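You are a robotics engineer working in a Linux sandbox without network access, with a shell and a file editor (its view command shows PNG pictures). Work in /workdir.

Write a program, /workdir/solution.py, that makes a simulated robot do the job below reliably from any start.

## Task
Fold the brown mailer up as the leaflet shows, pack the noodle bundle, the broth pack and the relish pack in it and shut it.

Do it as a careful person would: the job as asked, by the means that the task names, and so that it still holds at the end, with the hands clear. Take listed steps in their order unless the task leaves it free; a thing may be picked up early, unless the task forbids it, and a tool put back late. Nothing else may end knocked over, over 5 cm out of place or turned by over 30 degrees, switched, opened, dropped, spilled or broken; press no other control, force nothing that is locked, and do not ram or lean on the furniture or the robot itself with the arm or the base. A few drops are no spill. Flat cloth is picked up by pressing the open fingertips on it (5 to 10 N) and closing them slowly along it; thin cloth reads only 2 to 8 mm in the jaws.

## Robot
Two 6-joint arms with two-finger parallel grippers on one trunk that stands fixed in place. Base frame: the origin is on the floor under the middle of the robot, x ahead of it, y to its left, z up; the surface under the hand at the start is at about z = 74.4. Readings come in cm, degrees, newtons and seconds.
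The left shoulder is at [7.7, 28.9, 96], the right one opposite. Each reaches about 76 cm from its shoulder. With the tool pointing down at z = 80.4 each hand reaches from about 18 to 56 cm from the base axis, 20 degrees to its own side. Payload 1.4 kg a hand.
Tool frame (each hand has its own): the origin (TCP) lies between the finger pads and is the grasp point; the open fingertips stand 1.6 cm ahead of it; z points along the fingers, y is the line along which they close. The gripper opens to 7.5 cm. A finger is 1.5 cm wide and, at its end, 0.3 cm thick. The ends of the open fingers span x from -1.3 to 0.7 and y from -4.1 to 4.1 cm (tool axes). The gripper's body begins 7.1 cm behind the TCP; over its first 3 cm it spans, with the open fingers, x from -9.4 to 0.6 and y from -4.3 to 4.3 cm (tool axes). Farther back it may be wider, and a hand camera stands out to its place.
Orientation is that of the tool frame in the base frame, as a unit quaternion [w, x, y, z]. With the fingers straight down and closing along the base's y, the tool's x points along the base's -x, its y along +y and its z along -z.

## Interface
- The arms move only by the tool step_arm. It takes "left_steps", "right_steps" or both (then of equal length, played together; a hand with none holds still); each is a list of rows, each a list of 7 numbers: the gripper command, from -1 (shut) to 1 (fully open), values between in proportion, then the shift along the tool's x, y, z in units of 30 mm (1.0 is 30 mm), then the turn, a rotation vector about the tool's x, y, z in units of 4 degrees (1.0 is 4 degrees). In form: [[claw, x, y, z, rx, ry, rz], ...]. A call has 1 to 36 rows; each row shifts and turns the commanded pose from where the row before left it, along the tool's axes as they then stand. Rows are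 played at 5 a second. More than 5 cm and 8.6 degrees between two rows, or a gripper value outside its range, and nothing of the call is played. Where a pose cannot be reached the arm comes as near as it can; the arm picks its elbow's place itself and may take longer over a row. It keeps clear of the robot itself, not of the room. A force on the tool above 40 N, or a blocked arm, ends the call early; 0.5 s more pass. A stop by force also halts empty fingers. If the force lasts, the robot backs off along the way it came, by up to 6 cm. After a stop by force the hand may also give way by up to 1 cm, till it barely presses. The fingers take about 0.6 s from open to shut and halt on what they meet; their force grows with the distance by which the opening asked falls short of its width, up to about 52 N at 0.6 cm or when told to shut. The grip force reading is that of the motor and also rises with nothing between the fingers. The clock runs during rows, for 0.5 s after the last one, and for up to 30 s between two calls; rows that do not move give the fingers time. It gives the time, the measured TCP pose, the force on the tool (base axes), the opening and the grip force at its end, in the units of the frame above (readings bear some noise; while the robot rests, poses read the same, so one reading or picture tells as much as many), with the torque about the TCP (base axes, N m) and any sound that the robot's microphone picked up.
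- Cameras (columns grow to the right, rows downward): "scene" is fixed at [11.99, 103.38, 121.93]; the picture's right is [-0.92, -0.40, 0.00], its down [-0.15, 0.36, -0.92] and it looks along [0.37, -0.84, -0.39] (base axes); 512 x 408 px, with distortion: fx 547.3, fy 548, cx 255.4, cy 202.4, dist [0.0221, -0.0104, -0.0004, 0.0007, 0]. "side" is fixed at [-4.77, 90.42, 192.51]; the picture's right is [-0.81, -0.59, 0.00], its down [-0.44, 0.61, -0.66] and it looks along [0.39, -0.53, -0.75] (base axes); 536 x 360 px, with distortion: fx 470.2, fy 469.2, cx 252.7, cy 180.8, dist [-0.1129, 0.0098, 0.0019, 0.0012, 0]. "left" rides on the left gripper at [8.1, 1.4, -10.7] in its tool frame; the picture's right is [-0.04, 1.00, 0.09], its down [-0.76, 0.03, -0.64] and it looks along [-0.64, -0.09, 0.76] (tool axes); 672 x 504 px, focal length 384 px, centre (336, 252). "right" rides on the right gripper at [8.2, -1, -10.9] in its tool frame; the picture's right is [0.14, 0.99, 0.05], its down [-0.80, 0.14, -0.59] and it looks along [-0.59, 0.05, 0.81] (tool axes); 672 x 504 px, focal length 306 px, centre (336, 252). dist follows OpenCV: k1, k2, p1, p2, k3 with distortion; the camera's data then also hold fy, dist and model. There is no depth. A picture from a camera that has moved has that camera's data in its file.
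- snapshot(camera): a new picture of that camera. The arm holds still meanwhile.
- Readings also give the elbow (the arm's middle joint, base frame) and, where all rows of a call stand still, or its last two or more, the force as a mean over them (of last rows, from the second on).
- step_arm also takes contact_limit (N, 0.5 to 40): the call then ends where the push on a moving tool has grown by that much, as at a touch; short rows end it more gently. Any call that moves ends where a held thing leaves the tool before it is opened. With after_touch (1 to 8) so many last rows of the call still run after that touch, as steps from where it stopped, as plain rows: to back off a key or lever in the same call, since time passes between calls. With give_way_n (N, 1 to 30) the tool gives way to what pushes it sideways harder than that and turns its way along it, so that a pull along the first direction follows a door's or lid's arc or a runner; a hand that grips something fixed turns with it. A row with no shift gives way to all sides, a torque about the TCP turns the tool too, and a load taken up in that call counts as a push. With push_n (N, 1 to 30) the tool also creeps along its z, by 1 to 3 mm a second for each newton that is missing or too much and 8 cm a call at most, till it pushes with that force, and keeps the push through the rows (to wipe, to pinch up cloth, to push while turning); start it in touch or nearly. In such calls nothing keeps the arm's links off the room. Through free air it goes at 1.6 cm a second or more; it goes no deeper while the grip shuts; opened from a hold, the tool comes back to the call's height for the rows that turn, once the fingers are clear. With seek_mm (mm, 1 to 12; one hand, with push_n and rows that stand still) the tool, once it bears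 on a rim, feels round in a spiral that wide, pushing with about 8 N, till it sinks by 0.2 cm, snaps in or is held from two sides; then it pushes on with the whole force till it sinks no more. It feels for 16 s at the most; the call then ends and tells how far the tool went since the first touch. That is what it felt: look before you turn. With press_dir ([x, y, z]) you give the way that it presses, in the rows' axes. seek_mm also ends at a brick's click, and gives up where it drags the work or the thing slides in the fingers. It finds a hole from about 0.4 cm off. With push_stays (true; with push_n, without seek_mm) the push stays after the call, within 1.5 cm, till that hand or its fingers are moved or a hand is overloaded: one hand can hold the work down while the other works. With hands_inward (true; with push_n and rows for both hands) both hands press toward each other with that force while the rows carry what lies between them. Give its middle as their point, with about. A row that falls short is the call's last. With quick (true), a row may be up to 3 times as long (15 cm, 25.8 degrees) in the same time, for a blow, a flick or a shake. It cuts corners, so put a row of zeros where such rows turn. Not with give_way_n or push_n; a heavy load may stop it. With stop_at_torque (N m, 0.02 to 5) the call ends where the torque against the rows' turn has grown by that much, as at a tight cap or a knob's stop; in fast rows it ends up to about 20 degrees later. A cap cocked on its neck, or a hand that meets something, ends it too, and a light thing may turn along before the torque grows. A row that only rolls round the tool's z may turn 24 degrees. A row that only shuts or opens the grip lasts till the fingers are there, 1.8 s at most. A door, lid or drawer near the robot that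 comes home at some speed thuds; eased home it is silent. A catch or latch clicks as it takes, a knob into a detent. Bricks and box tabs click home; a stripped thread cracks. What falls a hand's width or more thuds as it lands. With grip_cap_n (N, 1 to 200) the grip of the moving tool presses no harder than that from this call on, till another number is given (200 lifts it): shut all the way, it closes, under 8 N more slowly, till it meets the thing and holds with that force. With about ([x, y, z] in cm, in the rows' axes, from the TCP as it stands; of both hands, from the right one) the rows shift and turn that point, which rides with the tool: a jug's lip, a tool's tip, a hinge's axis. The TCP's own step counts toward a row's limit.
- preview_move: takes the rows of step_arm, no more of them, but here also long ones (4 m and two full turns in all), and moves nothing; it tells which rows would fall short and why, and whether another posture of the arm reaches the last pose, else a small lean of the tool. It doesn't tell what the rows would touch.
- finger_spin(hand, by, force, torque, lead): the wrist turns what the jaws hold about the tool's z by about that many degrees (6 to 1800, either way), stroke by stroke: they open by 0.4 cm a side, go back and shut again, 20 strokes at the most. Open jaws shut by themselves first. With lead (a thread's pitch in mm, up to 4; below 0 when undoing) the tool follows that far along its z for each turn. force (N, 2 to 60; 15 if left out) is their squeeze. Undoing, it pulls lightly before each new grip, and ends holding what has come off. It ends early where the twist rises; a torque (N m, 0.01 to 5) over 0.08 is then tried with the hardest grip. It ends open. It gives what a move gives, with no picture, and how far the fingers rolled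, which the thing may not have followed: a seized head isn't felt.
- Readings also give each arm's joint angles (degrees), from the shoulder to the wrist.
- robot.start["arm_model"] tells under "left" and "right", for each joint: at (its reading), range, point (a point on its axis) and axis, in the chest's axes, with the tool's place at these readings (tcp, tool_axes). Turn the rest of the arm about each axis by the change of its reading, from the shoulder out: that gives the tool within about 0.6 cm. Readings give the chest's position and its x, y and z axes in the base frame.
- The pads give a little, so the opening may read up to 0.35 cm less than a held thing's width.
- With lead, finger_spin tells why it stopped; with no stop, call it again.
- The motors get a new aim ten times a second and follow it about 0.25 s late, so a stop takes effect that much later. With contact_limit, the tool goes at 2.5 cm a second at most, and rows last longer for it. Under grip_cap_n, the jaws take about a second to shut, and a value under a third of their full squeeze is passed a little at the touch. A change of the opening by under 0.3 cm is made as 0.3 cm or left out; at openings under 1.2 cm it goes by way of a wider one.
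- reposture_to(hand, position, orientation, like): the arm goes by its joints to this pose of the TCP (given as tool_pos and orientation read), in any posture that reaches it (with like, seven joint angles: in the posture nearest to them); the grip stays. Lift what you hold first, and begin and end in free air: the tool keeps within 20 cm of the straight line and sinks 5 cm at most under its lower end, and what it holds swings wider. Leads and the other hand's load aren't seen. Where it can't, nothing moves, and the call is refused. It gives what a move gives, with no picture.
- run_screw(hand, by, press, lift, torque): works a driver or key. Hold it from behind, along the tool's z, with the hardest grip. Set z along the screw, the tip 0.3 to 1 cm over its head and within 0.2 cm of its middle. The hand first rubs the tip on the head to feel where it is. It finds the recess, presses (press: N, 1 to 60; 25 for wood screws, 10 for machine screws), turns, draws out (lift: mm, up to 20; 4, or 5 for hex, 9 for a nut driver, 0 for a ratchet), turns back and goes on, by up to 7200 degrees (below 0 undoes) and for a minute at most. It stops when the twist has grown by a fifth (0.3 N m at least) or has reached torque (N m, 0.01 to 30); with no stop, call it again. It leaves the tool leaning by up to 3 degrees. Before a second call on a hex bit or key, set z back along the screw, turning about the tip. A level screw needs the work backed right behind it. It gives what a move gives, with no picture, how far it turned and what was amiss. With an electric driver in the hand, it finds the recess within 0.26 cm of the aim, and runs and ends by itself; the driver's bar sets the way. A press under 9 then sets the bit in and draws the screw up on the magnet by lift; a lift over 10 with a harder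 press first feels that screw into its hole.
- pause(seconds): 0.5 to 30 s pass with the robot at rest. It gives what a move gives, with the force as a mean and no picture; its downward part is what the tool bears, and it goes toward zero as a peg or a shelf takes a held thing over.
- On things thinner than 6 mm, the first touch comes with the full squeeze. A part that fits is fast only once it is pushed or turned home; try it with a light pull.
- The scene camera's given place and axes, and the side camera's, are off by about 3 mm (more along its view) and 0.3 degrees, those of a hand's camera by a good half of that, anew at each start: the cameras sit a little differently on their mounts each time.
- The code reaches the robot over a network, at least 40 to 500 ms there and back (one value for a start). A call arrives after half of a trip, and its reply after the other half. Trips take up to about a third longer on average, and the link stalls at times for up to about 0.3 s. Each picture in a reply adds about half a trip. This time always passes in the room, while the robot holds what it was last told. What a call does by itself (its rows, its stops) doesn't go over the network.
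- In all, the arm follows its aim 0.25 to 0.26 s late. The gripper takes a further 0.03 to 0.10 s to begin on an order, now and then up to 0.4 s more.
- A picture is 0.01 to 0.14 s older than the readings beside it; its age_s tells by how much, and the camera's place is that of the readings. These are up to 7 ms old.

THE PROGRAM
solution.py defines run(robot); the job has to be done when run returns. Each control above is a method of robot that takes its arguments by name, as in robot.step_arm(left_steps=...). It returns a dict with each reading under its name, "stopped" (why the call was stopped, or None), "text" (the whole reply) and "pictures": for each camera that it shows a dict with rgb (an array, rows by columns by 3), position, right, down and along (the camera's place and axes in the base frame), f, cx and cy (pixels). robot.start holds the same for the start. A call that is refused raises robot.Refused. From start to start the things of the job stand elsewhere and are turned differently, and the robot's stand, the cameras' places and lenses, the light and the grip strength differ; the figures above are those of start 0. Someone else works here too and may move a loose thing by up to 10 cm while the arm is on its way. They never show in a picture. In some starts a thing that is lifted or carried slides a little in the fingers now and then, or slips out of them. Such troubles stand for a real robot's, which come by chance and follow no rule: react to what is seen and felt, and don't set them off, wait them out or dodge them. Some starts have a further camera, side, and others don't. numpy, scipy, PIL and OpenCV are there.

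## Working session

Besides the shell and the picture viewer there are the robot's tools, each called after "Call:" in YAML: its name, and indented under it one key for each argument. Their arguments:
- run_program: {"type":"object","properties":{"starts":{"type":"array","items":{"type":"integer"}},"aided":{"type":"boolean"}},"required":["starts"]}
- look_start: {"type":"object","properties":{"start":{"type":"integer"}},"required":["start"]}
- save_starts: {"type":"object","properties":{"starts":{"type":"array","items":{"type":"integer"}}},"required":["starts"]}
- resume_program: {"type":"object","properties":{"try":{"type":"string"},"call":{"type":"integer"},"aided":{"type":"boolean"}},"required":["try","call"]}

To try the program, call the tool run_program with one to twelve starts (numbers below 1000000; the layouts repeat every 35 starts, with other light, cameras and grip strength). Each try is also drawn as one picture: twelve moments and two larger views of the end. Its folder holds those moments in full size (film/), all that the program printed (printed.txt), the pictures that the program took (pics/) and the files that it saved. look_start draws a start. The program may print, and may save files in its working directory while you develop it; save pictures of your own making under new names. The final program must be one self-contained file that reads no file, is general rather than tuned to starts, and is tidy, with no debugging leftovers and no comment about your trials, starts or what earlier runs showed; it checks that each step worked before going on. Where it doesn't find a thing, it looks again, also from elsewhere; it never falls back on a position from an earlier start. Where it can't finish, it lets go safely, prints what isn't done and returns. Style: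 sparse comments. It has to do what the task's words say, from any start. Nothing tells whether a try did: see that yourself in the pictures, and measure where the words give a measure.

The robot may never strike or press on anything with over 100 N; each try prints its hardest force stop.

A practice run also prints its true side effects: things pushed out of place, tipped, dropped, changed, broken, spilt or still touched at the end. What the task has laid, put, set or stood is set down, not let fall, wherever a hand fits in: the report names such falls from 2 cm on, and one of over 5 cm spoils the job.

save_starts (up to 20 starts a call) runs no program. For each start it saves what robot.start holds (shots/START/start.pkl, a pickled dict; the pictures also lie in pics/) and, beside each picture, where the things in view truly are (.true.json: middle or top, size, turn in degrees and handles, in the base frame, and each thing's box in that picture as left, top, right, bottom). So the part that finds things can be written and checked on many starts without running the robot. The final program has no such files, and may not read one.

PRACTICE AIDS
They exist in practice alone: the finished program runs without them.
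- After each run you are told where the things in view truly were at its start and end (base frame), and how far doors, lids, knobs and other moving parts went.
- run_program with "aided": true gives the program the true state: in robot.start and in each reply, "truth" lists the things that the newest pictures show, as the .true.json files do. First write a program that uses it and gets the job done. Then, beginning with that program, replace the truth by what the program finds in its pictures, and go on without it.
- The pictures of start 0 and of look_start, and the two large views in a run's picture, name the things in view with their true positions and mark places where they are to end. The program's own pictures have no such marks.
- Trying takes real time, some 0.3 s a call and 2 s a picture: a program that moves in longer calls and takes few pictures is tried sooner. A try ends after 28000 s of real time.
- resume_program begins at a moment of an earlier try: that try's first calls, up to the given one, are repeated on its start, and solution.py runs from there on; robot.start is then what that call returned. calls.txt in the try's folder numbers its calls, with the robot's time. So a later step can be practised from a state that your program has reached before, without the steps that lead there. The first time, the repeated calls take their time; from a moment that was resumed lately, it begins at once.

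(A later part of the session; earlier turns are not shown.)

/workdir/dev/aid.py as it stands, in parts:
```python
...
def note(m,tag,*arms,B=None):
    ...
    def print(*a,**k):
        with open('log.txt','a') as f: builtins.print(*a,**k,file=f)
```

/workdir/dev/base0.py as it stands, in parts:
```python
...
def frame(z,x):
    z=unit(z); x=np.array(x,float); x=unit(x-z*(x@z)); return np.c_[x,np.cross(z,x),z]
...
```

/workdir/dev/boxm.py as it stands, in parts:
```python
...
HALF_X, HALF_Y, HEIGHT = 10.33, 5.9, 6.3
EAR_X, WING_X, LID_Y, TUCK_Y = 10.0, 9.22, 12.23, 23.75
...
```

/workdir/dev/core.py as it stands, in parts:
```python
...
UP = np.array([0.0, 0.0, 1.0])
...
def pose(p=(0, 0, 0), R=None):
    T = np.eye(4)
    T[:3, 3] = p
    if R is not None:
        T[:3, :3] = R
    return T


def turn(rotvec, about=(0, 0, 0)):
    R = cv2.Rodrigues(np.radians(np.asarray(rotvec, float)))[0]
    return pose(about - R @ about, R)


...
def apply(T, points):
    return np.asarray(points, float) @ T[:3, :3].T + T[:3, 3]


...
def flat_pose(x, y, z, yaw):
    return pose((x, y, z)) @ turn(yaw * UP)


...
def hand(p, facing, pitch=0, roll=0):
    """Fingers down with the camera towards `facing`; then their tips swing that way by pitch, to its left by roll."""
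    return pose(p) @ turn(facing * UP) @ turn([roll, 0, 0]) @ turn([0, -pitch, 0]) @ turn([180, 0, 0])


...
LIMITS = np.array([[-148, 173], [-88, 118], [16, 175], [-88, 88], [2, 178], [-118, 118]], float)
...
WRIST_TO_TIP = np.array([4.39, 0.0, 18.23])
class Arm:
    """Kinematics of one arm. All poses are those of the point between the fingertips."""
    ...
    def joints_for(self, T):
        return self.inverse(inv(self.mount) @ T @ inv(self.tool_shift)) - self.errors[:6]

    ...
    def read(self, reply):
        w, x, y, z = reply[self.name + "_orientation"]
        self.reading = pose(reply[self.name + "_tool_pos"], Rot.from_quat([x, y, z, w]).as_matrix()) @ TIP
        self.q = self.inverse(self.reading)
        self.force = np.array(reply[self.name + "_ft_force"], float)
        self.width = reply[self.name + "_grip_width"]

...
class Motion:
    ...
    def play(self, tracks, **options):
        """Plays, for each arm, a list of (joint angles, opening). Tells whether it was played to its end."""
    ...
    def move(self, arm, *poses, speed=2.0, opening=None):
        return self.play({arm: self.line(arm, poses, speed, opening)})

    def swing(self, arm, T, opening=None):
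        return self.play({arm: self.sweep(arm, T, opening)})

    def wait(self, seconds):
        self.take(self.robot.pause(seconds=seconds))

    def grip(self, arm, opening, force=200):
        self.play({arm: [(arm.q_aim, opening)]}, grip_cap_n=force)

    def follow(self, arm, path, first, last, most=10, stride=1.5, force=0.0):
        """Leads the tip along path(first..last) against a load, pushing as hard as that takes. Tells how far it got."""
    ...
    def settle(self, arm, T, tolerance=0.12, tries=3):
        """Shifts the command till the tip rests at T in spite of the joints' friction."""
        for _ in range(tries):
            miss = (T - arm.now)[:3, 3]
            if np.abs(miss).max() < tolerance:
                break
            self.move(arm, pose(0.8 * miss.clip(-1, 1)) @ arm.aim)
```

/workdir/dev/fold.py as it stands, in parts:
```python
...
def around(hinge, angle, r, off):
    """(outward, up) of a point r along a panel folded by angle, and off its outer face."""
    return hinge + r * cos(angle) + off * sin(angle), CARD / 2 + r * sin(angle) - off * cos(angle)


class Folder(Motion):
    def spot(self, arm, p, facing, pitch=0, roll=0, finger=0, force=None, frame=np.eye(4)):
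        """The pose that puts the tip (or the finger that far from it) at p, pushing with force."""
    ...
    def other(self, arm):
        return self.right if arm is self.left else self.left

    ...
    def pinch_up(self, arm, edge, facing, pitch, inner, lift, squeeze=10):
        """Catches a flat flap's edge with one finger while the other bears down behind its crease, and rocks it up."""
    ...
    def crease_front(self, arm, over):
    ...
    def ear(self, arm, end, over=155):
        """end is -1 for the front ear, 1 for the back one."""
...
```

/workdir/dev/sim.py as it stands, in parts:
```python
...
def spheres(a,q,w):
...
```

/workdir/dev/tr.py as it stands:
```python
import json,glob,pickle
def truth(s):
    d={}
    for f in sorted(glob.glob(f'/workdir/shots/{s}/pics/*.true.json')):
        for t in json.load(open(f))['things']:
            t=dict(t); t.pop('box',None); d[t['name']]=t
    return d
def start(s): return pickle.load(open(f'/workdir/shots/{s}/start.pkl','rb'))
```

```bash
cd /workdir/dev && cat boxm.py fold.py aid.py t1.py mk.sh d.sh last.sh cfg.txt
```

```text
# ---------------------------------------------------------------- the mailer
# Its frame lies on the counter under the middle of the base: x to the right, y towards the lid.

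CARD = 0.3
HALF_X, HALF_Y, HEIGHT = 10.33, 5.9, 6.3
EAR_X, WING_X, LID_Y, TUCK_Y = 10.0, 9.22, 12.23, 23.75
TOP_X, INNER_X, EDGE_X = 16.63, 17.31, 23.45


def mirrored(half):
    return half + [(-x, y) for x, y in half[::-1]]


def cut_panels():
    """name: (parent, point on the crease, axis of the crease, outline on the flat blank)"""
    panels = {
        "base": (None, None, None, mirrored([(HALF_X, -HALF_Y), (HALF_X, HALF_Y)])),
        "front": ("base", (0, -HALF_Y), (-1, 0), mirrored([(EAR_X, -12.2), (EAR_X, -HALF_Y)])),
        "back": ("base", (0, HALF_Y), (1, 0), mirrored([(EAR_X, HALF_Y), (EAR_X, LID_Y)])),
        "lid": ("back", (0, LID_Y), (1, 0), mirrored([(WING_X, LID_Y), (WING_X, TUCK_Y)])),
        "tuck": ("lid", (0, TUCK_Y), (1, 0), mirrored([(8.77, TUCK_Y), (8.75, 27.6), (8.1, 28.8), (6.95, 29.4)])),
    }
    ear = [(EAR_X, 6.2), (15.2, 6.2), (15.5, 6.5), (15.5, 10.42), (13.0, 11.83), (EAR_X, 12.02)]
    wing = [(WING_X, 12.6), (10.13, 12.67), (11.44, 13.3), (12.98, 14.8), (14.6, 17.28), (14.6, 21.15), (WING_X, 23.08)]
    sides = {
        "front ear": ("front", EAR_X, [(x, -y) for x, y in ear[::-1]]),
        "back ear": ("back", EAR_X, ear),
        "wing": ("lid", WING_X, wing),
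        "outer": ("base", HALF_X, [(HALF_X, -6.06), (TOP_X, -6.06), (TOP_X, 6.06), (HALF_X, 6.06)]),
        "top": ("outer", TOP_X, [(TOP_X, -5.67), (INNER_X, -5.64), (INNER_X, 5.64), (TOP_X, 5.67)]),
        "inner": ("top", INNER_X, [(INNER_X, -5.64), (EDGE_X, -5.35), (EDGE_X, 5.35), (INNER_X, 5.64)]),
    }
    for side, s in (("left ", -1), ("right ", 1)):
        for name, (parent, x, outline) in sides.items():
            parent = side + parent if parent in sides else parent
            panels[side + name] = (parent, (s * x, 0), (0, -s), [(s * u, v) for u, v in outline[::s]])
    return panels


PANELS = cut_panels()


def panel_frames(B, folds):
    frames = {"base": B}
    for name, (parent, point, axis, _) in PANELS.items():
        if parent:
            frames[name] = frames[parent] @ turn(folds.get(name, 0) * np.r_[axis, 0], np.r_[point, CARD / 2])
    return frames


# ---------------------------------------------------------------- folding
# Poses are written for the left hand in the mailer's frame; the right hand takes their mirror images.

FLEX = 45.0  # N per cm by which the links bend, unseen by the motors


def overfold(rest):
    """How far a crease has to be bent to spring back to this angle."""
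    return 11 + rest / 0.63


def around(hinge, angle, r, off):
    """(outward, up) of a point r along a panel folded by angle, and off its outer face."""
    return hinge + r * cos(angle) + off * sin(angle), CARD / 2 + r * sin(angle) - off * cos(angle)


class Folder(Motion):
    def spot(self, arm, p, facing, pitch=0, roll=0, finger=0, force=None, frame=np.eye(4)):
        """The pose that puts the tip (or the finger that far from it) at p, pushing with force."""
        T = frame @ hand(p, facing, pitch, roll) @ pose([0, -finger, 0])
        T = self.B @ np.diag([arm.side, 1, 1, 1]) @ T @ np.diag([1, arm.side, 1, 1])
        if force is None:
            return T
        force = self.B[:3, :3] @ np.multiply(force, [arm.side, 1, 1])
        return arm.loaded(pose(force / FLEX) @ T, force, (0, finger * arm.side, 0))

    def where(self, arm, finger=0):
        return apply(inv(self.B) @ arm.now, (0, finger * arm.side, 0)) * [arm.side, 1, 1]

    def other(self, arm):
        return self.right if arm is self.left else self.left

    def park(self, *arms):
        self.play({arm: self.sweep(arm, hand([32, 30 * arm.side, 90], 180)) for arm in arms})

    def rise(self, arm, by=10):
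        self.move(arm, arm.now, pose(by * UP) @ arm.now)

    def hold(self, arm, x, y, *stance, force=20):
        self.swing(arm, self.spot(arm, [x, y, 10], *stance), 0)
        self.move(arm, self.spot(arm, [x, y, 0.8], *stance))
        self.move(arm, self.spot(arm, [x, y, 0.5], *stance, force=-force * UP), speed=1)

    def easy(self, arm, p):
        """The tip at p, leaning towards the shoulder as far as the distance calls for."""
        d = p - arm.root
        return hand(p, np.degrees(np.arctan2(d[1], d[0])) + 180, -np.clip(1.2 * (np.hypot(*d[:2]) - 28), 0, 45))

    def slide_blank(self, goal):
        """One stroke: a finger of each hand presses on the flat blank and takes it along."""
        middle = pose([0, 7, 0])
        way = [blend(self.B @ middle, goal @ middle, t) @ inv(middle) for t in np.linspace(0, 1, 21)]
        pairs = [[(-13.5, 0), (13.5, 0)], [(-12.7, -9), (11.7, 19)], [(-11.7, 19), (12.7, -9)], [(3, -9), (-3, 26.5)]]
        pairs = [np.c_[pair[::order], [CARD, CARD]] for pair in pairs for order in (1, -1)]
        pair = max(pairs, key=lambda pair: unit(-np.diff(apply(way[10], pair), axis=0)[0])[1])
        paths = {arm: np.array([apply(B, point) for B in way]) for arm, point in zip(self.arms, pair)}

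        def pressing(arm, p, drag=0):
            return arm.joints_for(arm.loaded(self.easy(arm, p), drag - 12 * UP)), 0

        self.play({arm: self.sweep(arm, self.easy(arm, path[0] + 5 * UP), 0) for arm, path in paths.items()})
        self.play({arm: self.line(arm, [self.easy(arm, path[0])], 1.2) + [pressing(arm, path[0])] for arm, path in paths.items()})
        drags = {arm: [6 * unit(v) for v in np.gradient(path, axis=0)] for arm, path in paths.items()}
        self.play({arm: [pressing(arm, *step) for step in zip(path, drags[arm])] for arm, path in paths.items()})
        note(self, 'slid', *self.arms)
        self.play({arm: self.line(arm, [pose(-0.5 * UP) @ arm.now, pose(6 * UP) @ arm.now]) for arm in self.arms})
        self.look('slid')

    def pinch_up(self, arm, edge, facing, pitch, inner, lift, squeeze=10):
        """Catches a flat flap's edge with one finger while the other bears down behind its crease, and rocks it up."""
        inward = inner * np.array([sin(facing), -cos(facing), 0])
        level, tilt = 0.5 * abs(sin(pitch)), 2.3
        for attempt in range(5):
            p = np.r_[edge, level] - 0.25 * inward

            def above(z):
                return self.spot(arm, p + z * UP, facing, pitch, inner * -tilt, -3.75 * inner)

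            self.swing(arm, above(3.5), 7.5)
            self.move(arm, above(0.6))
            self.settle(arm, above(0.6), 0.08, 4)
            self.move(arm, above(-0.2))
            self.move(arm, self.spot(arm, p + 6.15 * (inward + sin(tilt) * UP), facing, pitch, inner * -tilt, 2.4 * inner,
                                     3 * inward - 28 * UP), speed=0.8)
            self.grip(arm, 0, squeeze)
            note(self, 'squeeze', arm)
            if arm.width > 5.3:
                break
            tilt += 1
            self.rise(arm, 2)
            self.grip(arm, 7.5)
            self.look()
        else:
            raise Failed("no flap's edge could be caught")
        width = arm.width
        pivot = p + 7.35 * inward + CARD * UP

        def rocked(angle, opening, force=26, shift=0):
            T = self.spot(arm, pivot + shift, facing, pitch, inner * angle, inner * opening / 2, force * (0.1 * inward - UP))
            return arm.joints_for(T)

        self.play({arm: [(rocked(angle, width), 0) for angle in np.linspace(-1, lift, 14)]})
        self.wait(1)
        note(self, 'rocked', arm)
        self.play({arm: [(arm.q_aim + t * (rocked(lift, 7.4, 12) - arm.q_aim), 7.4) for t in np.linspace(0.2, 1, 5)]})
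        self.move(arm, pose(0.7 * UP) @ arm.now, above(5))
        self.look('pinched')

    def gripping_front(self, arm, angle=90):
        frame = turn([90 - angle, 0, 0], np.array([0, -HALF_Y, CARD / 2]))
        return self.spot(arm, [-4, -HALF_Y, 1.2], 180, -10, force=-np.interp(angle, [90, 130, 145], [1, 3, 9]) * UP, frame=frame)

    def grab_front(self, arm):
        def closing(opening, z=0.0, force=None):
            p = np.array([-4, -5.5, 0.4 + z]) + (1 - opening / 7.5) * np.array([0, -0.25, 0.8])
            return self.spot(arm, p, 180, -10, 0, opening / 2, force)

        self.move(arm, closing(7.5, 0.3))
        self.play({arm: [(arm.joints_for(closing(w, 0, -min(10, 2.5 * w) * UP)), w) for w in np.linspace(7.5, 0, 16)]}, grip_cap_n=200)
        note(self, 'closed', arm)

    def crease_front(self, arm, over):
        self.move(arm, *[self.gripping_front(arm, a) for a in np.linspace(90, 125, 8)])
        for a in np.linspace(125, over, 6)[1:]:
            self.move(arm, self.gripping_front(arm, a), speed=0.25)
            note(self, 'bend', arm)
        self.wait(8)
        note(self, 'over', arm)
        self.move(arm, *[self.gripping_front(arm, a) for a in np.linspace(over, 90, 10)])
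        note(self, 'returned', arm)

    def tow(self, arm, goal):
        """Draws the mailer, held by a wall, over the counter and lets go."""
        self.move(arm, goal @ inv(self.B) @ arm.aim, speed=0.8)
        self.grip(arm, 3)
        self.rise(arm, 8)
        self.look('towed')

    def front_wall(self, arm):
        self.pinch_up(arm, (-4, -12.2), 180, -10, 1, 28)
        self.pinch_up(arm, (-4, -12.3), 180, -10, 1, 48, 7)
        self.grab_front(arm)
        self.crease_front(arm, 149)
        self.tow(arm, flat_pose(35.5, 11, self.B[2, 3], -76))

    def back_wall(self, arm, over=155):
        holder = self.other(arm)

        def fork(x, z, opening=4):
            return self.spot(arm, [x, 18, z], 270, 10, 58, opening / 2)

        def arc(a):
            y, z = around(HALF_Y, a, HEIGHT, 0)
            lid = pose([0, y, z]) @ turn([min(a, 30), 0, 0])
            return self.spot(arm, [-10.3, 18 - LID_Y, 0.65], 270, 10, 58, frame=lid)

        self.park(holder)
        self.swing(arm, self.spot(arm, [-12, 18, 9], 270, -25), 7.5)
        self.pinch_up(arm, (-14.6, 19.3), 270, -5, -1, 25)
        self.swing(arm, fork(-17, 4), 4)
        self.look('lifted')
        self.hold(holder, -3, -1.5, 180, -35)
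        self.move(arm, fork(-16, 0.5))
        self.settle(arm, fork(-16, 0.5))
        note(self, 'before', arm, holder)
        self.move(arm, fork(-14, 0.5), fork(-10.3, 0.8), speed=1)
        note(self, 'under', arm, holder)
        self.play({arm: [(arm.joints_for(fork(-10.3, 0.8, w)), w) for w in (3, 2, 1, 0, 0, 0)]})
        note(self, 'gripped', arm, holder)
        self.follow(arm, arc, 2, 80)
        note(self, 'up', arm, holder)
        self.follow(arm, arc, 80, over, force=4, most=15)
        self.wait(4)
        note(self, 'over', arm, holder)
        self.move(arm, *map(arc, np.linspace(over, 88, 8)), speed=1)
        self.grip(arm, 3)
        self.move(arm, arm.now @ pose([0, 0, -7]))
        self.rise(holder)
        self.look('back')

    def ear(self, arm, end, over=155):
        """end is -1 for the front ear, 1 for the back one."""
        def arc(a, up=0):
            x, y = around(EAR_X, a, 4.2, 0.55)
            p = [-x, end * (HALF_Y + CARD / 2 - y), np.interp(a, [-8, 50], [1, 2]) + up]
            return self.spot(arm, p, 180, -40, end * np.interp(a, [30, 140], [14 - 4 * end, -20]))

        self.swing(arm, self.spot(arm, [-18, end * 7.3, 11], 180, -40), 0)
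        self.move(arm, self.spot(arm, [-18, end * 7.3, 2], 180, -40), arc(-8))
        self.follow(arm, arc, -8, 80, most=5)
        note(self, 'half', arm)
        self.follow(arm, arc, 80, over, most=6, force=1.5)
        note(self, 'over', arm)
        self.move(arm, *map(arc, np.linspace(over, 75, 6)), arc(70, 9))
        self.look('ear')

    def ears(self, arm):
        holder = self.other(arm)
        self.hold(holder, -4.5, 0, 270, -20, 18)
        self.ear(arm, -1)
        self.ear(arm, 1)
        self.rise(holder)

    def side_wall(self, arm):
        holder = self.other(arm)

        def straddle(outer, roll):
            def heading_(a):
                return np.array([-cos(a), 0, sin(a)])

            top = np.array([-HALF_X, -0.5, CARD / 2]) + HEIGHT * heading_(outer)
            low = top - 3.3 * heading_(outer) + CARD / 2 * heading_(outer - 90)
            high = top + 0.68 * heading_(outer + roll / 2) + 3.3 * heading_(outer + roll) + CARD / 2 * heading_(outer + roll - 90)
            span = high - low
            opening = min(7.5, np.linalg.norm(span) * np.interp(outer, [20, 55], [0, 1]))
            lean = min(np.interp(outer, [45, 80], [58, 68]), np.degrees(np.arctan2(span[2], span[0])))
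            force = 2 * heading_(outer + roll + 90) + np.interp(roll, [60, 180], [0, 7]) * heading_(180)
            high[2] = max(high[2], 1.2)
            return arm.joints_for(self.spot(arm, high, 270, -15, lean, -opening / 2, force)), opening

        def rod(x, z):
            return self.spot(arm, [x, -0.5, z], 270, -15, 58)

        self.park(holder)
        self.swing(arm, self.spot(arm, [-20, 0, 10], 270, -15), 7.5)
        self.pinch_up(arm, (-EDGE_X, -0.5), 270, -10, -1, 36)
        self.swing(arm, self.spot(arm, [-20, 0, 10], 270, -15), 0)
        self.swing(arm, rod(-26, 4))
        self.look('lifted')
        self.hold(holder, -1.5, 0, 270, -20, 25)
        self.move(arm, rod(-24.8, 0.5))
        self.settle(arm, rod(-24.8, 0.5))
        self.move(arm, rod(-23, 0.5), rod(-21.5, 1.2), speed=1)
        note(self, 'under', arm)
        self.move(arm, arm.true_pose(straddle(5, 40)[0]), speed=1)
        for part in ((5, 40), (45, 35)), ((45, 35), (90, 55)), ((90, 55), (90, 100)), ((90, 100), (90, 140)), ((90, 140), (90, 180)):
            self.play({arm: [straddle(*p) for p in np.linspace(*part, 9)[1:]]}, grip_cap_n=20)
            note(self, 'roll', arm)
        self.grip(arm, 0, 20)
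        note(self, 'shut', arm)
        self.move(arm, arm.now)
        self.grip(arm, 3)
        self.rise(arm)
        self.rise(holder)
        self.look('side')

import pickle, sys, os
sys.path.insert(0,'/workdir/dev')
np.set_printoptions(precision=2,suppress=True,linewidth=200)
SHORT={'front wall':'F','back wall':'B','left front ear':'LFe','right front ear':'RFe','left back ear':'LBe','right back ear':'RBe','left outer wall':'Lo','left wall top':'Lt','left inner wall':'Li','right outer wall':'Ro','right wall top':'Rt','right inner wall':'Ri','lid':'lid','tuck flap':'tuck','left lid wing':'Lw','right lid wing':'Rw'}
def tdict(r): return {t['name']:t for t in r.get('truth',[])}
def tangles(r):
    d=tdict(r); return {v:d['brown mailer '+k]['now'] for k,v in SHORT.items() if 'brown mailer '+k in d}
def tbox(r):
    d=tdict(r); m=d['brown mailer']; yaw=m['yaw']; c=np.array(m['centre'],float)
    A=[0j];B=[complex(*c[:2])]
    for k,v in {'left outer wall':-10.33,'right outer wall':10.33,'front wall':-5.9j,'back wall':5.93j}.items():
        if 'brown mailer '+k in d: A.append(v);B.append(complex(*d['brown mailer '+k]['pivot'][:2]))
    A=np.array(A);B=np.array(B)
    if len(A)>3:
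        yaw+=np.clip(wrap(np.degrees(np.angle(((B-B.mean())*np.conj(A-A.mean())).sum()))-yaw),-.5,.5)
    if not m['tilt']: c[2]=(c[2]+sum(m['foot_top_z']))/3
    return flat_pose(c[0],c[1],c[2]-.15,yaw)
KNOWN=('clock','left_','right_','chest','left joints allow','right joints allow')
SAID={}
def note(m,tag,*arms,B=None):
    r=m.reply; s=f"{tag} t{r['clock']:.0f}"
    if 'truth' in r and 'brown mailer' in tdict(r):
        b=tdict(r)['brown mailer']; s+=f" box{b['centre']}{b['yaw']:.0f}/{b['tilt']} ".replace(', ',',')+' '.join(f'{k}{v:.0f}' for k,v in tangles(r).items() if abs(v-SAID.get(k,0))>=.8 and not SAID.update({k:v}))
        if B is None: B=tbox(r)
    for a in arms:
        s+=f" |{a.name[0]} {(inv(B)@a.now)[:3,3].round(1)} F{(B[:3,:3].T@a.force).round().astype(int)}"+(f" w{a.width:.2f}/{r[a.name+'_grasp_force']:.0f}" if a.width-a.opening>.1 else '')
    extra=[l for l in r['text'].split('\n') if not l.startswith(KNOWN)]
    print(' '.join(s.split()),*sorted(m.__dict__.pop('touched',[])))
    if 'touch' in r: m.robot.shot(tag)
_take=Motion.take
def take(self,r):
    _take(self,r); self.touched=self.__dict__.get('touched',set())|set(r.get('touch',[]))
    extra=[l for l in r['text'].split('\n') if not l.startswith(KNOWN)]
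    self.touched|={'!'+e.replace('ARMS CLOSE ','').split(' at ')[0].replace(' ','_') for e in extra if e[:4] in ('ARMS','PLAT')}; extra=[e for e in extra if e[:4] not in ('ARMS','PLAT')]
    if extra or r['stopped']: print('  !!',round(r['clock']),*extra)
    if 'sim' not in sys.modules and hasattr(self.left,'q_aim'):
        with open('state.pkl','ab') as f: pickle.dump((skey(r),{a.name:dict(q_aim=a.q_aim,opening=a.opening,errors=a.errors) for a in self.arms},{k:v for k,v in r.items() if k!='pictures'},getattr(self,'kept',None)),f)
Motion.take=take
def skey(r): return tuple(r['left_tool_pos'])+tuple(r['right_tool_pos'])+(r['clock'],)
def states(path):
    with open(path,'rb') as f:
        while f.peek(1): yield pickle.load(f)
def resume(robot,name,cls=Motion):
    m=cls(robot); k=np.array(skey(robot.start)); s=min(states(f'/workdir/runs/{name}/state.pkl'),key=lambda s:np.abs(k-s[0]).sum()); print('resumed',np.abs(k-s[0]).sum())
    for a in m.arms: a.__dict__.update(s[1][a.name]); a.set_errors(a.errors)
    m.kept=s[3]
    return m
def begin(robot,s=0,cls=Motion):
    m=cls(robot); C=pickle.load(open('/workdir/dev/cal.pkl','rb'))
    for a in m.arms: a.set_errors(C[s,a.name])
    m.play({a:m.sweep(a,hand([32,30*a.side,90],180),0) for a in m.arms})
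    return m
def easy(a,p):
    d=p-a.root; r=np.hypot(*d[:2]); return hand(p,np.degrees(np.arctan2(d[1],d[0]))+180,-np.clip((r-25)*1.2,0,45))
def twist(m,B2):
    B=tbox(m.reply); M=blend(B,B2,.5); P={a:apply(inv(M),apply(M,[0,1,0])+[0,11*a.side,0]) for a in m.arms}
    g=lambda a,B,z: easy(a,apply(B,P[a]+[0,0,z]))
    m.play({a:m.sweep(a,g(a,B,4),0) for a in m.arms})
    m.play({a:m.line(a,[g(a,B,.3),a.loaded(g(a,B,.3),-5*UP)],1) for a in m.arms})
    m.play({a:[(a.joints_for(a.loaded(g(a,blend(B,B2,t),.3),-5*UP)),0) for t in np.linspace(0,1,20)] for a in m.arms})
    m.play({a:m.line(a,[g(a,B2,4)],1) for a in m.arms}); note(m,'turned')
    m.play({a:m.sweep(a,hand([32,30*a.side,90],180),0) for a in m.arms})
if 'sim' not in sys.modules:
    import builtins
    def print(*a,**k):
        with open('log.txt','a') as f: builtins.print(*a,**k,file=f)
def _look(self,tag='look'):
    self.B=tbox(self.reply); note(self,tag)
Folder.look=_look
def run(robot):
    cfg=open('/workdir/dev/cfg.txt').read().split('\n') if 'sim' not in sys.modules else ['7',os.environ['ST']]
    m=resume(robot,cfg[0],Folder) if '_' in cfg[0] else begin(robot,int(cfg[0]),Folder); m.look()
    try:
        for s in cfg[1].split(): eval('m.'+s+('' if ')' in s else '()'),{**globals(),**dict(m=m,L=m.left,R=m.right)})
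    except Failed as e: print('FAILED',e)
#!/bin/bash
cd /workdir/dev; cat "$@" > ../solution.py
#!/bin/bash
# d.sh "stages" "extra Sim args"
./mk.sh core.py boxm.py fold.py aid.py t1.py
ST="$1" python3 -c "
from sim import *
W=dict(front=87,back=87,lid=-60); E={**W,**{s+e+' ear':86 for s in ('left ','right ') for e in ('front','back')}}; S={**E,**{s+e:90 for s in ('left ','right ') for e in ('outer','top','inner','front ear','back ear')},'front':89,'back':89}
Sim.views=${VW:-[(-.5,-1,.7)]}
go(Sim(**{**dict(box=(37.5,10,74.4,-90),errors=cal(7)),**dict($2)}),sel=slice(${SL:-None}),cols=${CO:-5})" | cut -c1-${WD:-200} | sed -E 's/,7[345]\.[0-9]\]/]/'
#!/bin/bash
d=$(ls -d /workdir/runs/*start${1:-*} | tail -1); echo $d; sed -E 's/,7[345]\.[0-9]\]/]/' $d/log.txt
025_start7
crease_front(L,149) tow(L,flat_pose(35.5,11,m.B[2,3],-76)) back_wall(L)# Notes (dev)
```

```bash
cd /workdir && ls runs | tail -5; ls runs/027_start7 runs/027_start7/film; cat dev/flat.py
```

```text
023_start7
024_start7
025_start7
026_start7
027_start7
runs/027_start7:
calls.txt
film
film.png
log.txt
printed.txt
solution.py
state.pkl

runs/027_start7/film:
00_75s.png
01_82s.png
02_101s.png
03_107s.png
04_113s.png
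05_122s.png
06_140s.png
07_150s.png
08_158s.png
09_168s.png
10_192s.png
11_198s.png
from base0 import *
from tr import *
from scipy.ndimage import map_coordinates
from scipy.optimize import least_squares
HALF=np.array([(1.05,-12.15),(10.1,-12.15),(10.15,-11.95),(13.3,-11.75),(15.6,-10.3),(15.6,-6.5),(15.3,-6.1),(15.3,-5.9),(16.65,-5.9),(16.7,-5.6),(23.5,-5.2),(23.5,-4.2),(23.5,4.2),(23.5,5.2),(16.7,5.6),(16.65,5.9),(15.3,5.9),(15.3,6.1),(15.6,6.5),(15.6,10.3),(13.3,11.75),(10.15,11.95),(10.2,12.5),(11.5,13.2),(13,14.9),(14.6,17.3),(14.6,21.1),(9.3,23),(9.2,23.7),(8.8,23.8),(8.7,27.6),(8.1,28.9),(6.7,29.5)])
def samples(H,step=.5):
    P=[];N=[];I=[]
    for s in (1,-1):
        Q=np.vstack([H,[0,H[-1,1]]])
        for i,(a,b) in enumerate(zip(Q[:-1],Q[1:])):
            L=np.linalg.norm(b-a)
            if L<.9: continue
            for t in np.linspace(.3/L,1-.3/L,max(2,int(L/step))):
                p=a+t*(b-a)
                if p[0]>23.3 and 1.6<abs(p[1])<4.4: continue
                P.append([s*p[0],p[1],.15]);N.append([s*(b-a)[1]/L,-(b-a)[0]/L,0]);I.append((i,t))
    return np.array(P),np.array(N),np.array(I)
def cam(c): 
    R=np.c_[c['right'],c['down'],c['along']]; u,_,v=np.linalg.svd(R); return np.array(c['position'],float),u@v
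def proj(c,p,R,P):
    X=(P-p)@R; return X[:,:2]/np.maximum(X[:,2:],1e-3)*c['f']+[c['cx']-.5,c['cy']-.5]
def fit(c,p,R,H=HALF,ranges=(45,30,20,12,8,5,3,3)):
    im=cv2.GaussianBlur(c['rgb'].astype('f4'),(0,0),.8)
    P0,N,I=samples(H)
    for k,rg in enumerate(ranges):
        P=P0.copy()
        U=proj(c,p,R,P); T=proj(c,p,R,P+.05*np.cross([0,0,1],N))-U; T/=np.linalg.norm(T,axis=1,keepdims=True)+1e-9
        n=np.c_[T[:,1],-T[:,0]]; n*=np.sign(((proj(c,p,R,P+.05*N)-U)*n).sum(1))[:,None]
        t=np.arange(-rg-5,rg+5.01,.5); G=U[:,None]+t[None,:,None]*n[:,None]
        S=cv2.remap(im,G[...,0].astype('f4'),G[...,1].astype('f4'),cv2.INTER_LINEAR,borderValue=0)
        br=np.log((S[...,0]+8)/(S[...,2]+8)); d=S[...,0]-S[...,2]; lum=S.mean(2)
        g=(d[:,9:-11]-d[:,11:-9]); ok=(br[:,:-20]-br[:,20:]>.2)&(lum[:,20:]>.3*lum[:,:-20])&(lum[:,20:]>35)
        sc=g*ok*(1-.5*np.abs(t[10:-10])/rg); j=sc.argmax(1); a=np.arange(len(j)); good=(sc[a,j]>3)&(j>0)&(j<g.shape[1]-1)&(((P-p)@R)[:,2]>3)
        j=np.clip(j,1,g.shape[1]-2); den=g[a,j-1]-2*g[a,j]+g[a,j+1]
        off=t[10:-10][j]+.5*np.clip(.5*(g[a,j-1]-g[a,j+1])/np.minimum(den,-1e-3),-1,1); E=U+off[:,None]*n
        if good.sum()<30: return None
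        def res(x): return np.r_[((proj(c,p+x[:3],Rot.from_rotvec(x[3:]).as_matrix()@R,P[good])-E[good])*n[good]).sum(1),x[:3]*(rg if k<3 else .1)]
        o=least_squares(res,np.zeros(6),loss='cauchy',f_scale=rg/6); x=o.x
        p=p+x[:3];R=Rot.from_rotvec(x[3:]).as_matrix()@R
    ray=np.c_[(E-[c['cx']-.5,c['cy']-.5])/c['f'],np.ones(len(E))]@R.T; W=p+ray*((.15-p[2])/ray[:,2:])
    return dict(p=p,R=R,rms=np.median(np.abs(o.fun)),n=good.sum(),W=W[good],I=I[good],N=N[good],d=((W-P)*N).sum(1)[good],J=o.jac,E=E[good])
def boxpose(d):
    m=d['brown mailer']; a=np.radians(m['yaw']); c=np.array(m['centre'],float)
    Z={'left inner wall':(-20.41,0),'right inner wall':(20.41,0),'left wall top':(-16.99,0),'right wall top':(16.99,0),'left outer wall':(-13.5,0),'right outer wall':(13.5,0),'front wall':(0,-9.03),'back wall':(0,9.07),'left front ear':(-12.62,-8.92),'right front ear':(12.62,-8.92),'left back ear':(-12.62,8.92),'right back ear':(12.62,8.92)}
    A=[0j];B=[complex(*c[:2])]
    for k,v in Z.items():
        if 'brown mailer '+k in d: A.append(complex(*v));B.append(complex(*d['brown mailer '+k]['centre'][:2]))
    A=np.array(A);B=np.array(B)
    if len(A)>2:
        a=np.angle(((B-B.mean())*np.conj(A-A.mean())).sum()); z=B.mean()-A.mean()*np.exp(1j*a); c[:2]=z.real,z.imag
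    c[2]=(c[2]+sum(m['foot_top_z']))/3
    return c,Rot.from_rotvec([0,0,a]).as_matrix()
if __name__=='__main__':
    F=[]
    for s in range(35):
        st=start(s); b,B=boxpose(truth(s))
        for h in SIGN:
            c=st['pictures'][h]; p,R=cam(c); o=fit(c,B.T@(p-b),B.T@R)
            if o and o['n']>120:
                dR=B@o['R']@R.T; t=pose(st,h)[0]
                if s<12: print(s,h,o['n'],round(o['rms'],2),'dtcp',b+B@o['p']+dR@(t-p)-t,'drot',np.degrees(Rot.from_matrix(dR).as_rotvec()))
                if o['rms']<.8: F.append((c,o))
    H=HALF.copy()
    for it in range(6):
        I=np.vstack([o['I'] for c,o in F]); d=np.hstack([o['d'] for c,o in F]); N=np.vstack([o['N']*np.c_[np.sign(o['W'][:,0]),np.ones((o['n'],2))] for c,o in F])[:,:2]
        i=I[:,0].astype(int); t=I[:,1:]
        def res(x):
            D=x.reshape(-1,2); D=np.vstack([D,[0,D[-1,1]]]); return np.r_[((D[i]*(1-t)+D[i+1]*t)*N).sum(1)-d,x*.5]
        H=H+least_squares(res,np.zeros(H.size),loss='soft_l1',f_scale=.05).x.reshape(-1,2)
        F=[(c,fit(c,o['p'],o['R'],H,(4,4,4,3,3))) for c,o in F]; print(len(F),np.mean([o['rms'] for c,o in F]))
    print(H.round(2).tolist()); np.save('H.npy',H)
```

View /workdir/runs/027_start7/film/09_168s.png

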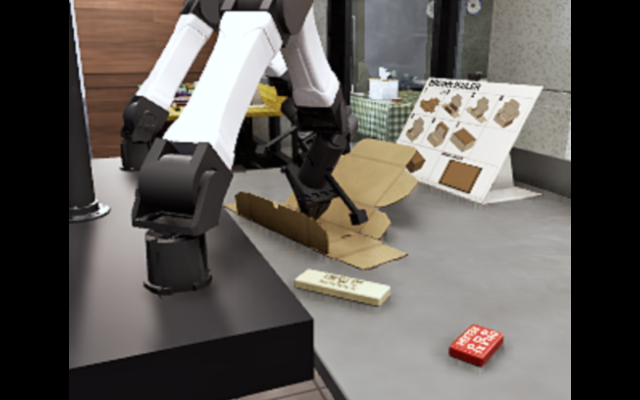

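View /workdir/start0/pics/000_scene.png

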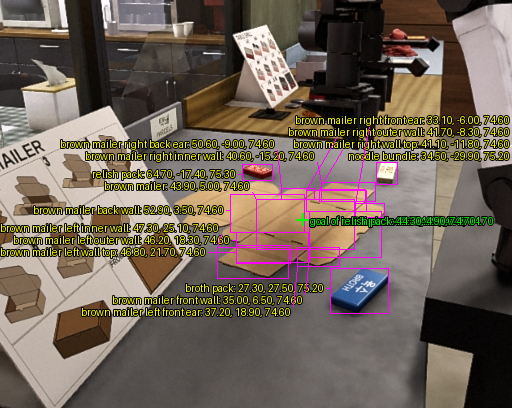

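```bash
cd /workdir/dev && cat crease.py body.py; cat > rs.py <<'EOF'
"""reach search: best box pose for a set of left/right hand poses given in the box frame (right ones mirrored)"""
exec(open('core.py').read()+open('boxm.py').read()+open('fold.py').read())
from sim import spheres
np.set_printoptions(precision=0,suppress=True,linewidth=200)
L,R=Arm('left',1),Arm('right',-1)
def S(p,facing,pitch=0,roll=0,finger=0,frame=np.eye(4)): return frame@hand(p,facing,pitch,roll)@pose([0,-finger,0])
def mg(a,B,T):
    T=B@np.diag([a.side,1,1,1])@T@np.diag([1,a.side,1,1]); q=a.joints_for(T); m=np.minimum(q-LIMITS[:,0],LIMITS[:,1]-q)
    w=apply(T,-WRIST_TO_TIP); 
    pl=(np.linalg.norm([max(0,w[0]-14),max(0,abs(w[2]-86.8)-2.5)])-7.7)*4
    return np.r_[m,pl],q
def best(Ls,Rs=(),xs=range(30,54,3),ys=range(-24,25,4),yaws=range(-150,-29,10),n=4):
    out=[]
    for x in xs:
        for y in ys:
            for yaw in yaws:
                B=flat_pose(x,y,74.4,yaw); w=99;k=None
                for a,Ts in ((L,Ls),(R,Rs)):
                    for i,T in enumerate(Ts):
                        m=mg(a,B,T)[0]
                        if m.min()<w: w,k=m.min(),f'{a.name[0]}{i}J{m.argmin()+1}'
                        if w<-15: break
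                    if w<-15: break
                out.append((round(w),x,y,yaw,k))
    return sorted(out,reverse=True)[:n]
def show(Ls,Rs,b):
    B=flat_pose(b[0],b[1],74.4,b[2]); s=''
    for a,Ts in ((L,Ls),(R,Rs)):
        for T in Ts: m,q=mg(a,B,T); s+=f' {m.min():.0f}/J{m.argmin()+1}'
        s+=' |'
    for U in Rs:
        for T in Ls:
            (n,p,r),(n2,p2,r2)=spheres(L,mg(L,B,T)[1],1),spheres(R,mg(R,B,U)[1],1); s+=f' {(np.linalg.norm(p[:,None]-p2,axis=2)-r[:,None]-r2).min():.0f}'
    return s
EOF
cat > /tmp/q.py <<'EOF'
from rs import *
def arc(a,phi,lean,pitch):
    y,z=around(HALF_Y,a,HEIGHT,0); return S([-10.3,18-LID_Y,.65],270,pitch,lean,frame=pose([0,y,z])@turn([min(a,phi),0,0]))
H=[S([-4,-HALF_Y,.6],180,-10)]
for lean,pitch in ((58,10),(50,10),(50,25),(45,25),(50,-5)):
  for phi in (30,50,70):
    Ls=[S([-16,18,.5],270,pitch,lean,2)]+[arc(a,phi,lean,pitch) for a in (0,phi,100,150)]
    print(lean,pitch,phi,best(Ls,H,n=2))
print('pinch',best([S([-14.6,19.3,0],270,-5,0,3.75),S([-7.3,19.3,.3],270,-5,-25,-3.75)],H))
EOF
time PYTHONPATH=. python3 /tmp/q.py
```

```text
def RANGE(n): return (-120,178)
def TRIM(n,o):
    o=o.copy()
    if 'inner' in n: o[:,0]=np.clip(o[:,0],-23.4,23.4)
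    return o
class Crease:
    def __init__(s,sim): s.sim=sim; s.rest=np.zeros(16); s.lock=set(); s.k=sim.m.jnt_stiffness.copy()
    def preset(s,n,a): i=s.sim.H.index(n); s.rest[i]=a; s.sim.d.qpos[s.sim.hq[i]]=np.radians(a); s.update(0)
    def update(s,dt):
        S=s.sim; q=np.degrees(S.d.qpos[S.hq]); b=6+S.P.get('back',.37)*np.abs(q); s.rest+=(np.clip(s.rest,q-b,q+b)-s.rest)*min(1,dt/.2); r=s.rest.copy(); f=dict(zip(S.H,q))
        for side in ('left ','right '):
            if side not in s.lock and abs(f[side+'outer']-90)<6 and f[side+'outer']+f[side+'top']+f[side+'inner']>266 and abs(f[side+'top']-90)<S.P.get('toptol',25): s.lock.add(side); S.sounds.append('click')
            if side in s.lock:
                for n in ('outer','top','inner'): r[S.H.index(side+n)]=90; j=S.m.joint(side+n).id; S.m.jnt_stiffness[j]=s.k[j]*8
        S.m.qpos_spring[S.hq]=np.radians(r)
from core import *
def capsules(a,q,w=0):
    az=-a.side*q[0]; out,ac=np.array([cos(az),sin(az),0]),np.array([-sin(az),cos(az),0])
    u,f,d,x0,fn=(sin(t)*out+cos(t)*UP for t in (q[1],q[1]+q[2]-ELBOW_BEND,sum(q[1:4]),sum(q[1:4])+90,q[1]+q[2]-90))
    S=a.root+2*out; E=S+UPPER_ARM*u; J=E+FOREARM*f; W=J+WRIST*d; T=a.forward(q); t=lambda *p: apply(T,p)
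    return dict(S=S,E=E,J=J,W=W,T=T,ac=ac,x0=x0,fn=fn,d=d)Traceback (most recent call last):
  File "/tmp/q.py", line 1, in <module>
    from rs import *
  File "/workdir/dev/rs.py", line 2, in <module>
    exec(open('core.py').read()+open('boxm.py').read()+open('fold.py').read())
    ~~~~^^^^^^^^^^^^^^^^^^^^^^^^^^^^^^^^^^^^^^^^^^^^^^^^^^^^^^^^^^^^^^^^^^^^^^
  File "<string>", line 3, in <module>
ModuleNotFoundError: No module named 'cv2'

real	0m0.122s
user	0m0.074s
sys	0m0.024s
```

```bash
cd /workdir/dev && echo $PYTHONPATH; cat > py <<'EOF'
#!/bin/bash
cd /workdir/dev; PYTHONPATH=/workdir/dev:$PYTHONPATH python3 "$@"
EOF
chmod +x py; time ./py /tmp/q.py; python3 - <<'EOF'
import json
for t in json.load(open('/workdir/shots/7/pics/000_scene.true.json'))['things']:
    if 'lid' in t['name'] or 'tuck' in t['name'] or 'back' in t['name'] or 'left' in t['name']: print(t['name'][13:],{k:v for k,v in t.items() if k in('range','now','travel','limits','kind')}) 
print(t.keys())
EOF
```

```text
58 10 30 [(33, 39, -12, -70, 'l0J5'), (33, 36, -12, -70, 'l0J5')]
58 10 50 [(33, 39, -12, -70, 'l0J5'), (32, 36, -16, -80, 'l0J5')]
58 10 70 [(27, 42, -12, -70, 'l4J4'), (26, 36, -16, -80, 'l4J7')]
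50 10 30 [(38, 42, -4, -70, 'l0J5'), (38, 39, -4, -70, 'l0J5')]
50 10 50 [(37, 42, -8, -70, 'r0J6'), (33, 42, -4, -70, 'l4J3')]
50 10 70 [(30, 42, -12, -70, 'l4J7'), (26, 48, -4, -60, 'r0J6')]
50 25 30 [(34, 36, 0, -60, 'l1J5'), (34, 36, -4, -60, 'l1J5')]
50 25 50 [(33, 39, -4, -60, 'r0J6'), (30, 42, -4, -60, 'l0J4')]
50 25 70 [(30, 42, -4, -60, 'l4J3'), (27, 36, -12, -70, 'l4J7')]
45 25 30 [(36, 36, -4, -60, 'r0J6'), (34, 36, 0, -60, 'l0J4')]
45 25 50 [(33, 39, -4, -60, 'r0J6'), (30, 36, -4, -60, 'l4J3')]
45 25 70 [(28, 42, -4, -60, 'l0J4'), (26, 39, -4, -60, 'l4J7')]
50 -5 30 [(44, 39, -12, -80, 'l4J3'), (43, 42, -8, -80, 'l1J3')]
50 -5 50 [(32, 42, -16, -80, 'l4J4'), (31, 39, -20, -80, 'r0J6')]
50 -5 70 [(16, 48, -20, -70, 'r0J6'), (15, 45, -20, -70, 'l4J4')]
pinch [(33, 33, 16, -40, 'l1J4'), (32, 33, 20, -60, 'l1J4'), (31, 33, 20, -50, 'r0J4'), (31, 33, 16, -50, 'l1J4')]
right back ear {'now': 0.0}
left front ear {'now': -0.0}
left outer wall {'now': -0.0}
right lid wing {'now': 0.0}
left wall top {'now': 0.0}
back wall {'now': -0.0}
dict_keys(['name', 'centre', 'moves', 'axis', 'pivot', 'now', 'shut_open', 'box'])
real	0m8.928s
user	0m8.271s
sys	0m0.185s
```

```bash
cd /workdir/dev && python3 - <<'EOF'
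import json
d={}
for s in range(35):
  for c in ('scene','left','right'):
    for t in json.load(open(f'/workdir/shots/{s}/pics/000_{c}.true.json'))['things']:
        if 'shut_open' in t: d.setdefault(t['name'][13:],set()).add(str(t['shut_open']))
print({k:v for k,v in d.items() if 'right' not in k})
EOF
cat > /tmp/q.py <<'EOF'
from rs import *
def arc(a,phi,lean,pitch):
    y,z=around(HALF_Y,a,HEIGHT,0); return S([-10.3,18-LID_Y,.65],270,pitch,lean,frame=pose([0,y,z])@turn([min(a,phi),0,0]))
H=[S([-6,-HALF_Y,.6],180,-10)]
P=[S([-14.6,19.3,0],270,-5,0,3.75),S([-7.3,19.3,.3],270,-5,-25,-3.75)]
for lean,pitch in ((58,10),(54,10)):
  for phi in (45,60):
    Ls=[S([-16,18,.5],270,pitch,lean,2)]+[arc(a,phi,lean,pitch) for a in (0,phi,100,150)]
    print(lean,pitch,phi,best(P+Ls,H,n=2),show(Ls,H,(37,-2,-76)))
EOF
./py /tmp/q.py
```

```text
{'front wall': {'[90.0, 0.0]'}, 'left front ear': {'[90.0, 0.0]'}, 'left outer wall': {'[90.0, 0.0]'}, 'left wall top': {'[90.0, 0.0]'}, 'left inner wall': {'[90.0, 0.0]'}, 'back wall': {'[90.0, 0.0]'}, 'left back ear': {'[90.0, 0.0]'}, 'left lid wing': {'[90.0, 0.0]'}, 'lid': {'[90.0, 0.0]'}, 'tuck flap': {'[90.0, 0.0]'}}
58 10 45 [(19, 33, 12, -70, 'l6J3'), (18, 36, 16, -60, 'l6J3')]  29/J5 30/J5 44/J5 41/J3 29/J3 | 45/J7 | 23 21 14 11 8
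58 10 60 [(12, 36, 12, -70, 'l6J3'), (10, 39, 16, -60, 'l6J3')]  29/J5 30/J5 38/J3 29/J3 19/J3 | 45/J7 | 23 21 12 10 7
54 10 45 [(18, 33, 12, -70, 'l6J3'), (17, 36, 16, -60, 'l6J3')]  33/J5 34/J5 49/J5 41/J3 29/J3 | 45/J7 | 23 21 14 11 8
54 10 60 [(12, 33, 8, -80, 'l6J3'), (10, 36, 12, -70, 'l6J3')]  33/J5 34/J5 37/J3 28/J3 18/J3 | 45/J7 | 23 21 12 10 7
```

```bash
cd /workdir/dev && python3 - <<'EOF'
s=open('fold.py').read()
a=s.index("    def back_wall"); b=s.index("    def ear(")
s=s[:a]+'''    def hold_front(self, arm, x=-6, force=15):
        """Takes the standing front wall from above and bears down on it."""
        def at(z, y=0.0, force=None):
            return self.spot(arm, [x, y - HALF_Y, z], 180, -10, force=force)

        self.swing(arm, at(11, -0.3), 4)
        self.move(arm, at(1.2))
        self.settle(arm, at(1.2))
        self.grip(arm, 0)
        self.move(arm, at(1.2, force=-force * UP))
        note(self, 'held', arm)

    def lift_wing(self, arm):
        self.swing(arm, self.spot(arm, [-12, 18, 9], 270, -25), 7.5)
        self.pinch_up(arm, (-14.6, 19.3), 270, -5, -1, 25)

    def back_wall(self, arm, over=150, tilt=45):
        holder = self.other(arm)

        def fork(x, z, opening=4):
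            return self.spot(arm, [x, 18, z], 270, 10, 58, opening / 2)

        def arc(a):
            y, z = around(HALF_Y, a, HEIGHT, 0)
            lid = pose([0, y, z]) @ turn([min(a, tilt), 0, 0])
            return self.spot(arm, [-10.3, 18 - LID_Y, 0.65], 270, 10, 58, frame=lid)

        self.swing(arm, fork(-17, 4), 4)
        self.move(arm, fork(-16, 0.5))
        self.settle(arm, fork(-16, 0.5))
        self.move(arm, fork(-14, 0.5), fork(-10.3, 0.8), speed=1)
        self.play({arm: [(arm.joints_for(fork(-10.3, 0.8, w)), w) for w in (3, 2, 1, 0, 0)]}, grip_cap_n=200)
        note(self, 'gripped', arm, holder)
        self.follow(arm, arc, 2, 80, stride=2.5, force=1)
        note(self, 'up', arm, holder)
        self.follow(arm, arc, 80, over, force=5, most=15)
        self.wait(6)
        note(self, 'over', arm, holder)
        self.move(arm, *map(arc, np.linspace(over, 88, 8)), speed=1)
        self.grip(arm, 3)
        self.move(arm, arm.now @ pose([0, 0, -7]))
        self.look('back')

'''+s[b:]
s=s.replace("self.crease_front(arm, 149)","self.crease_front(arm, 143)")
open('fold.py','w').write(s)
EOF
grep -n " 14[0-9]\.\| 13[5-9]\." ../runs/027_start7/calls.txt | cut -c1-100; printf '027_start7\nhold_front(R) back_wall(L)' > cfg.txt; ./mk.sh core.py boxm.py fold.py aid.py t1.py
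```

```text
59:59 135.4 s step_arm
60:60 137.8 s step_arm
61:61 140.5 s step_arm
62:62 144.4 s step_arm
63:63 146.3 s step_arm
64:64 149.8 s step_arm
```

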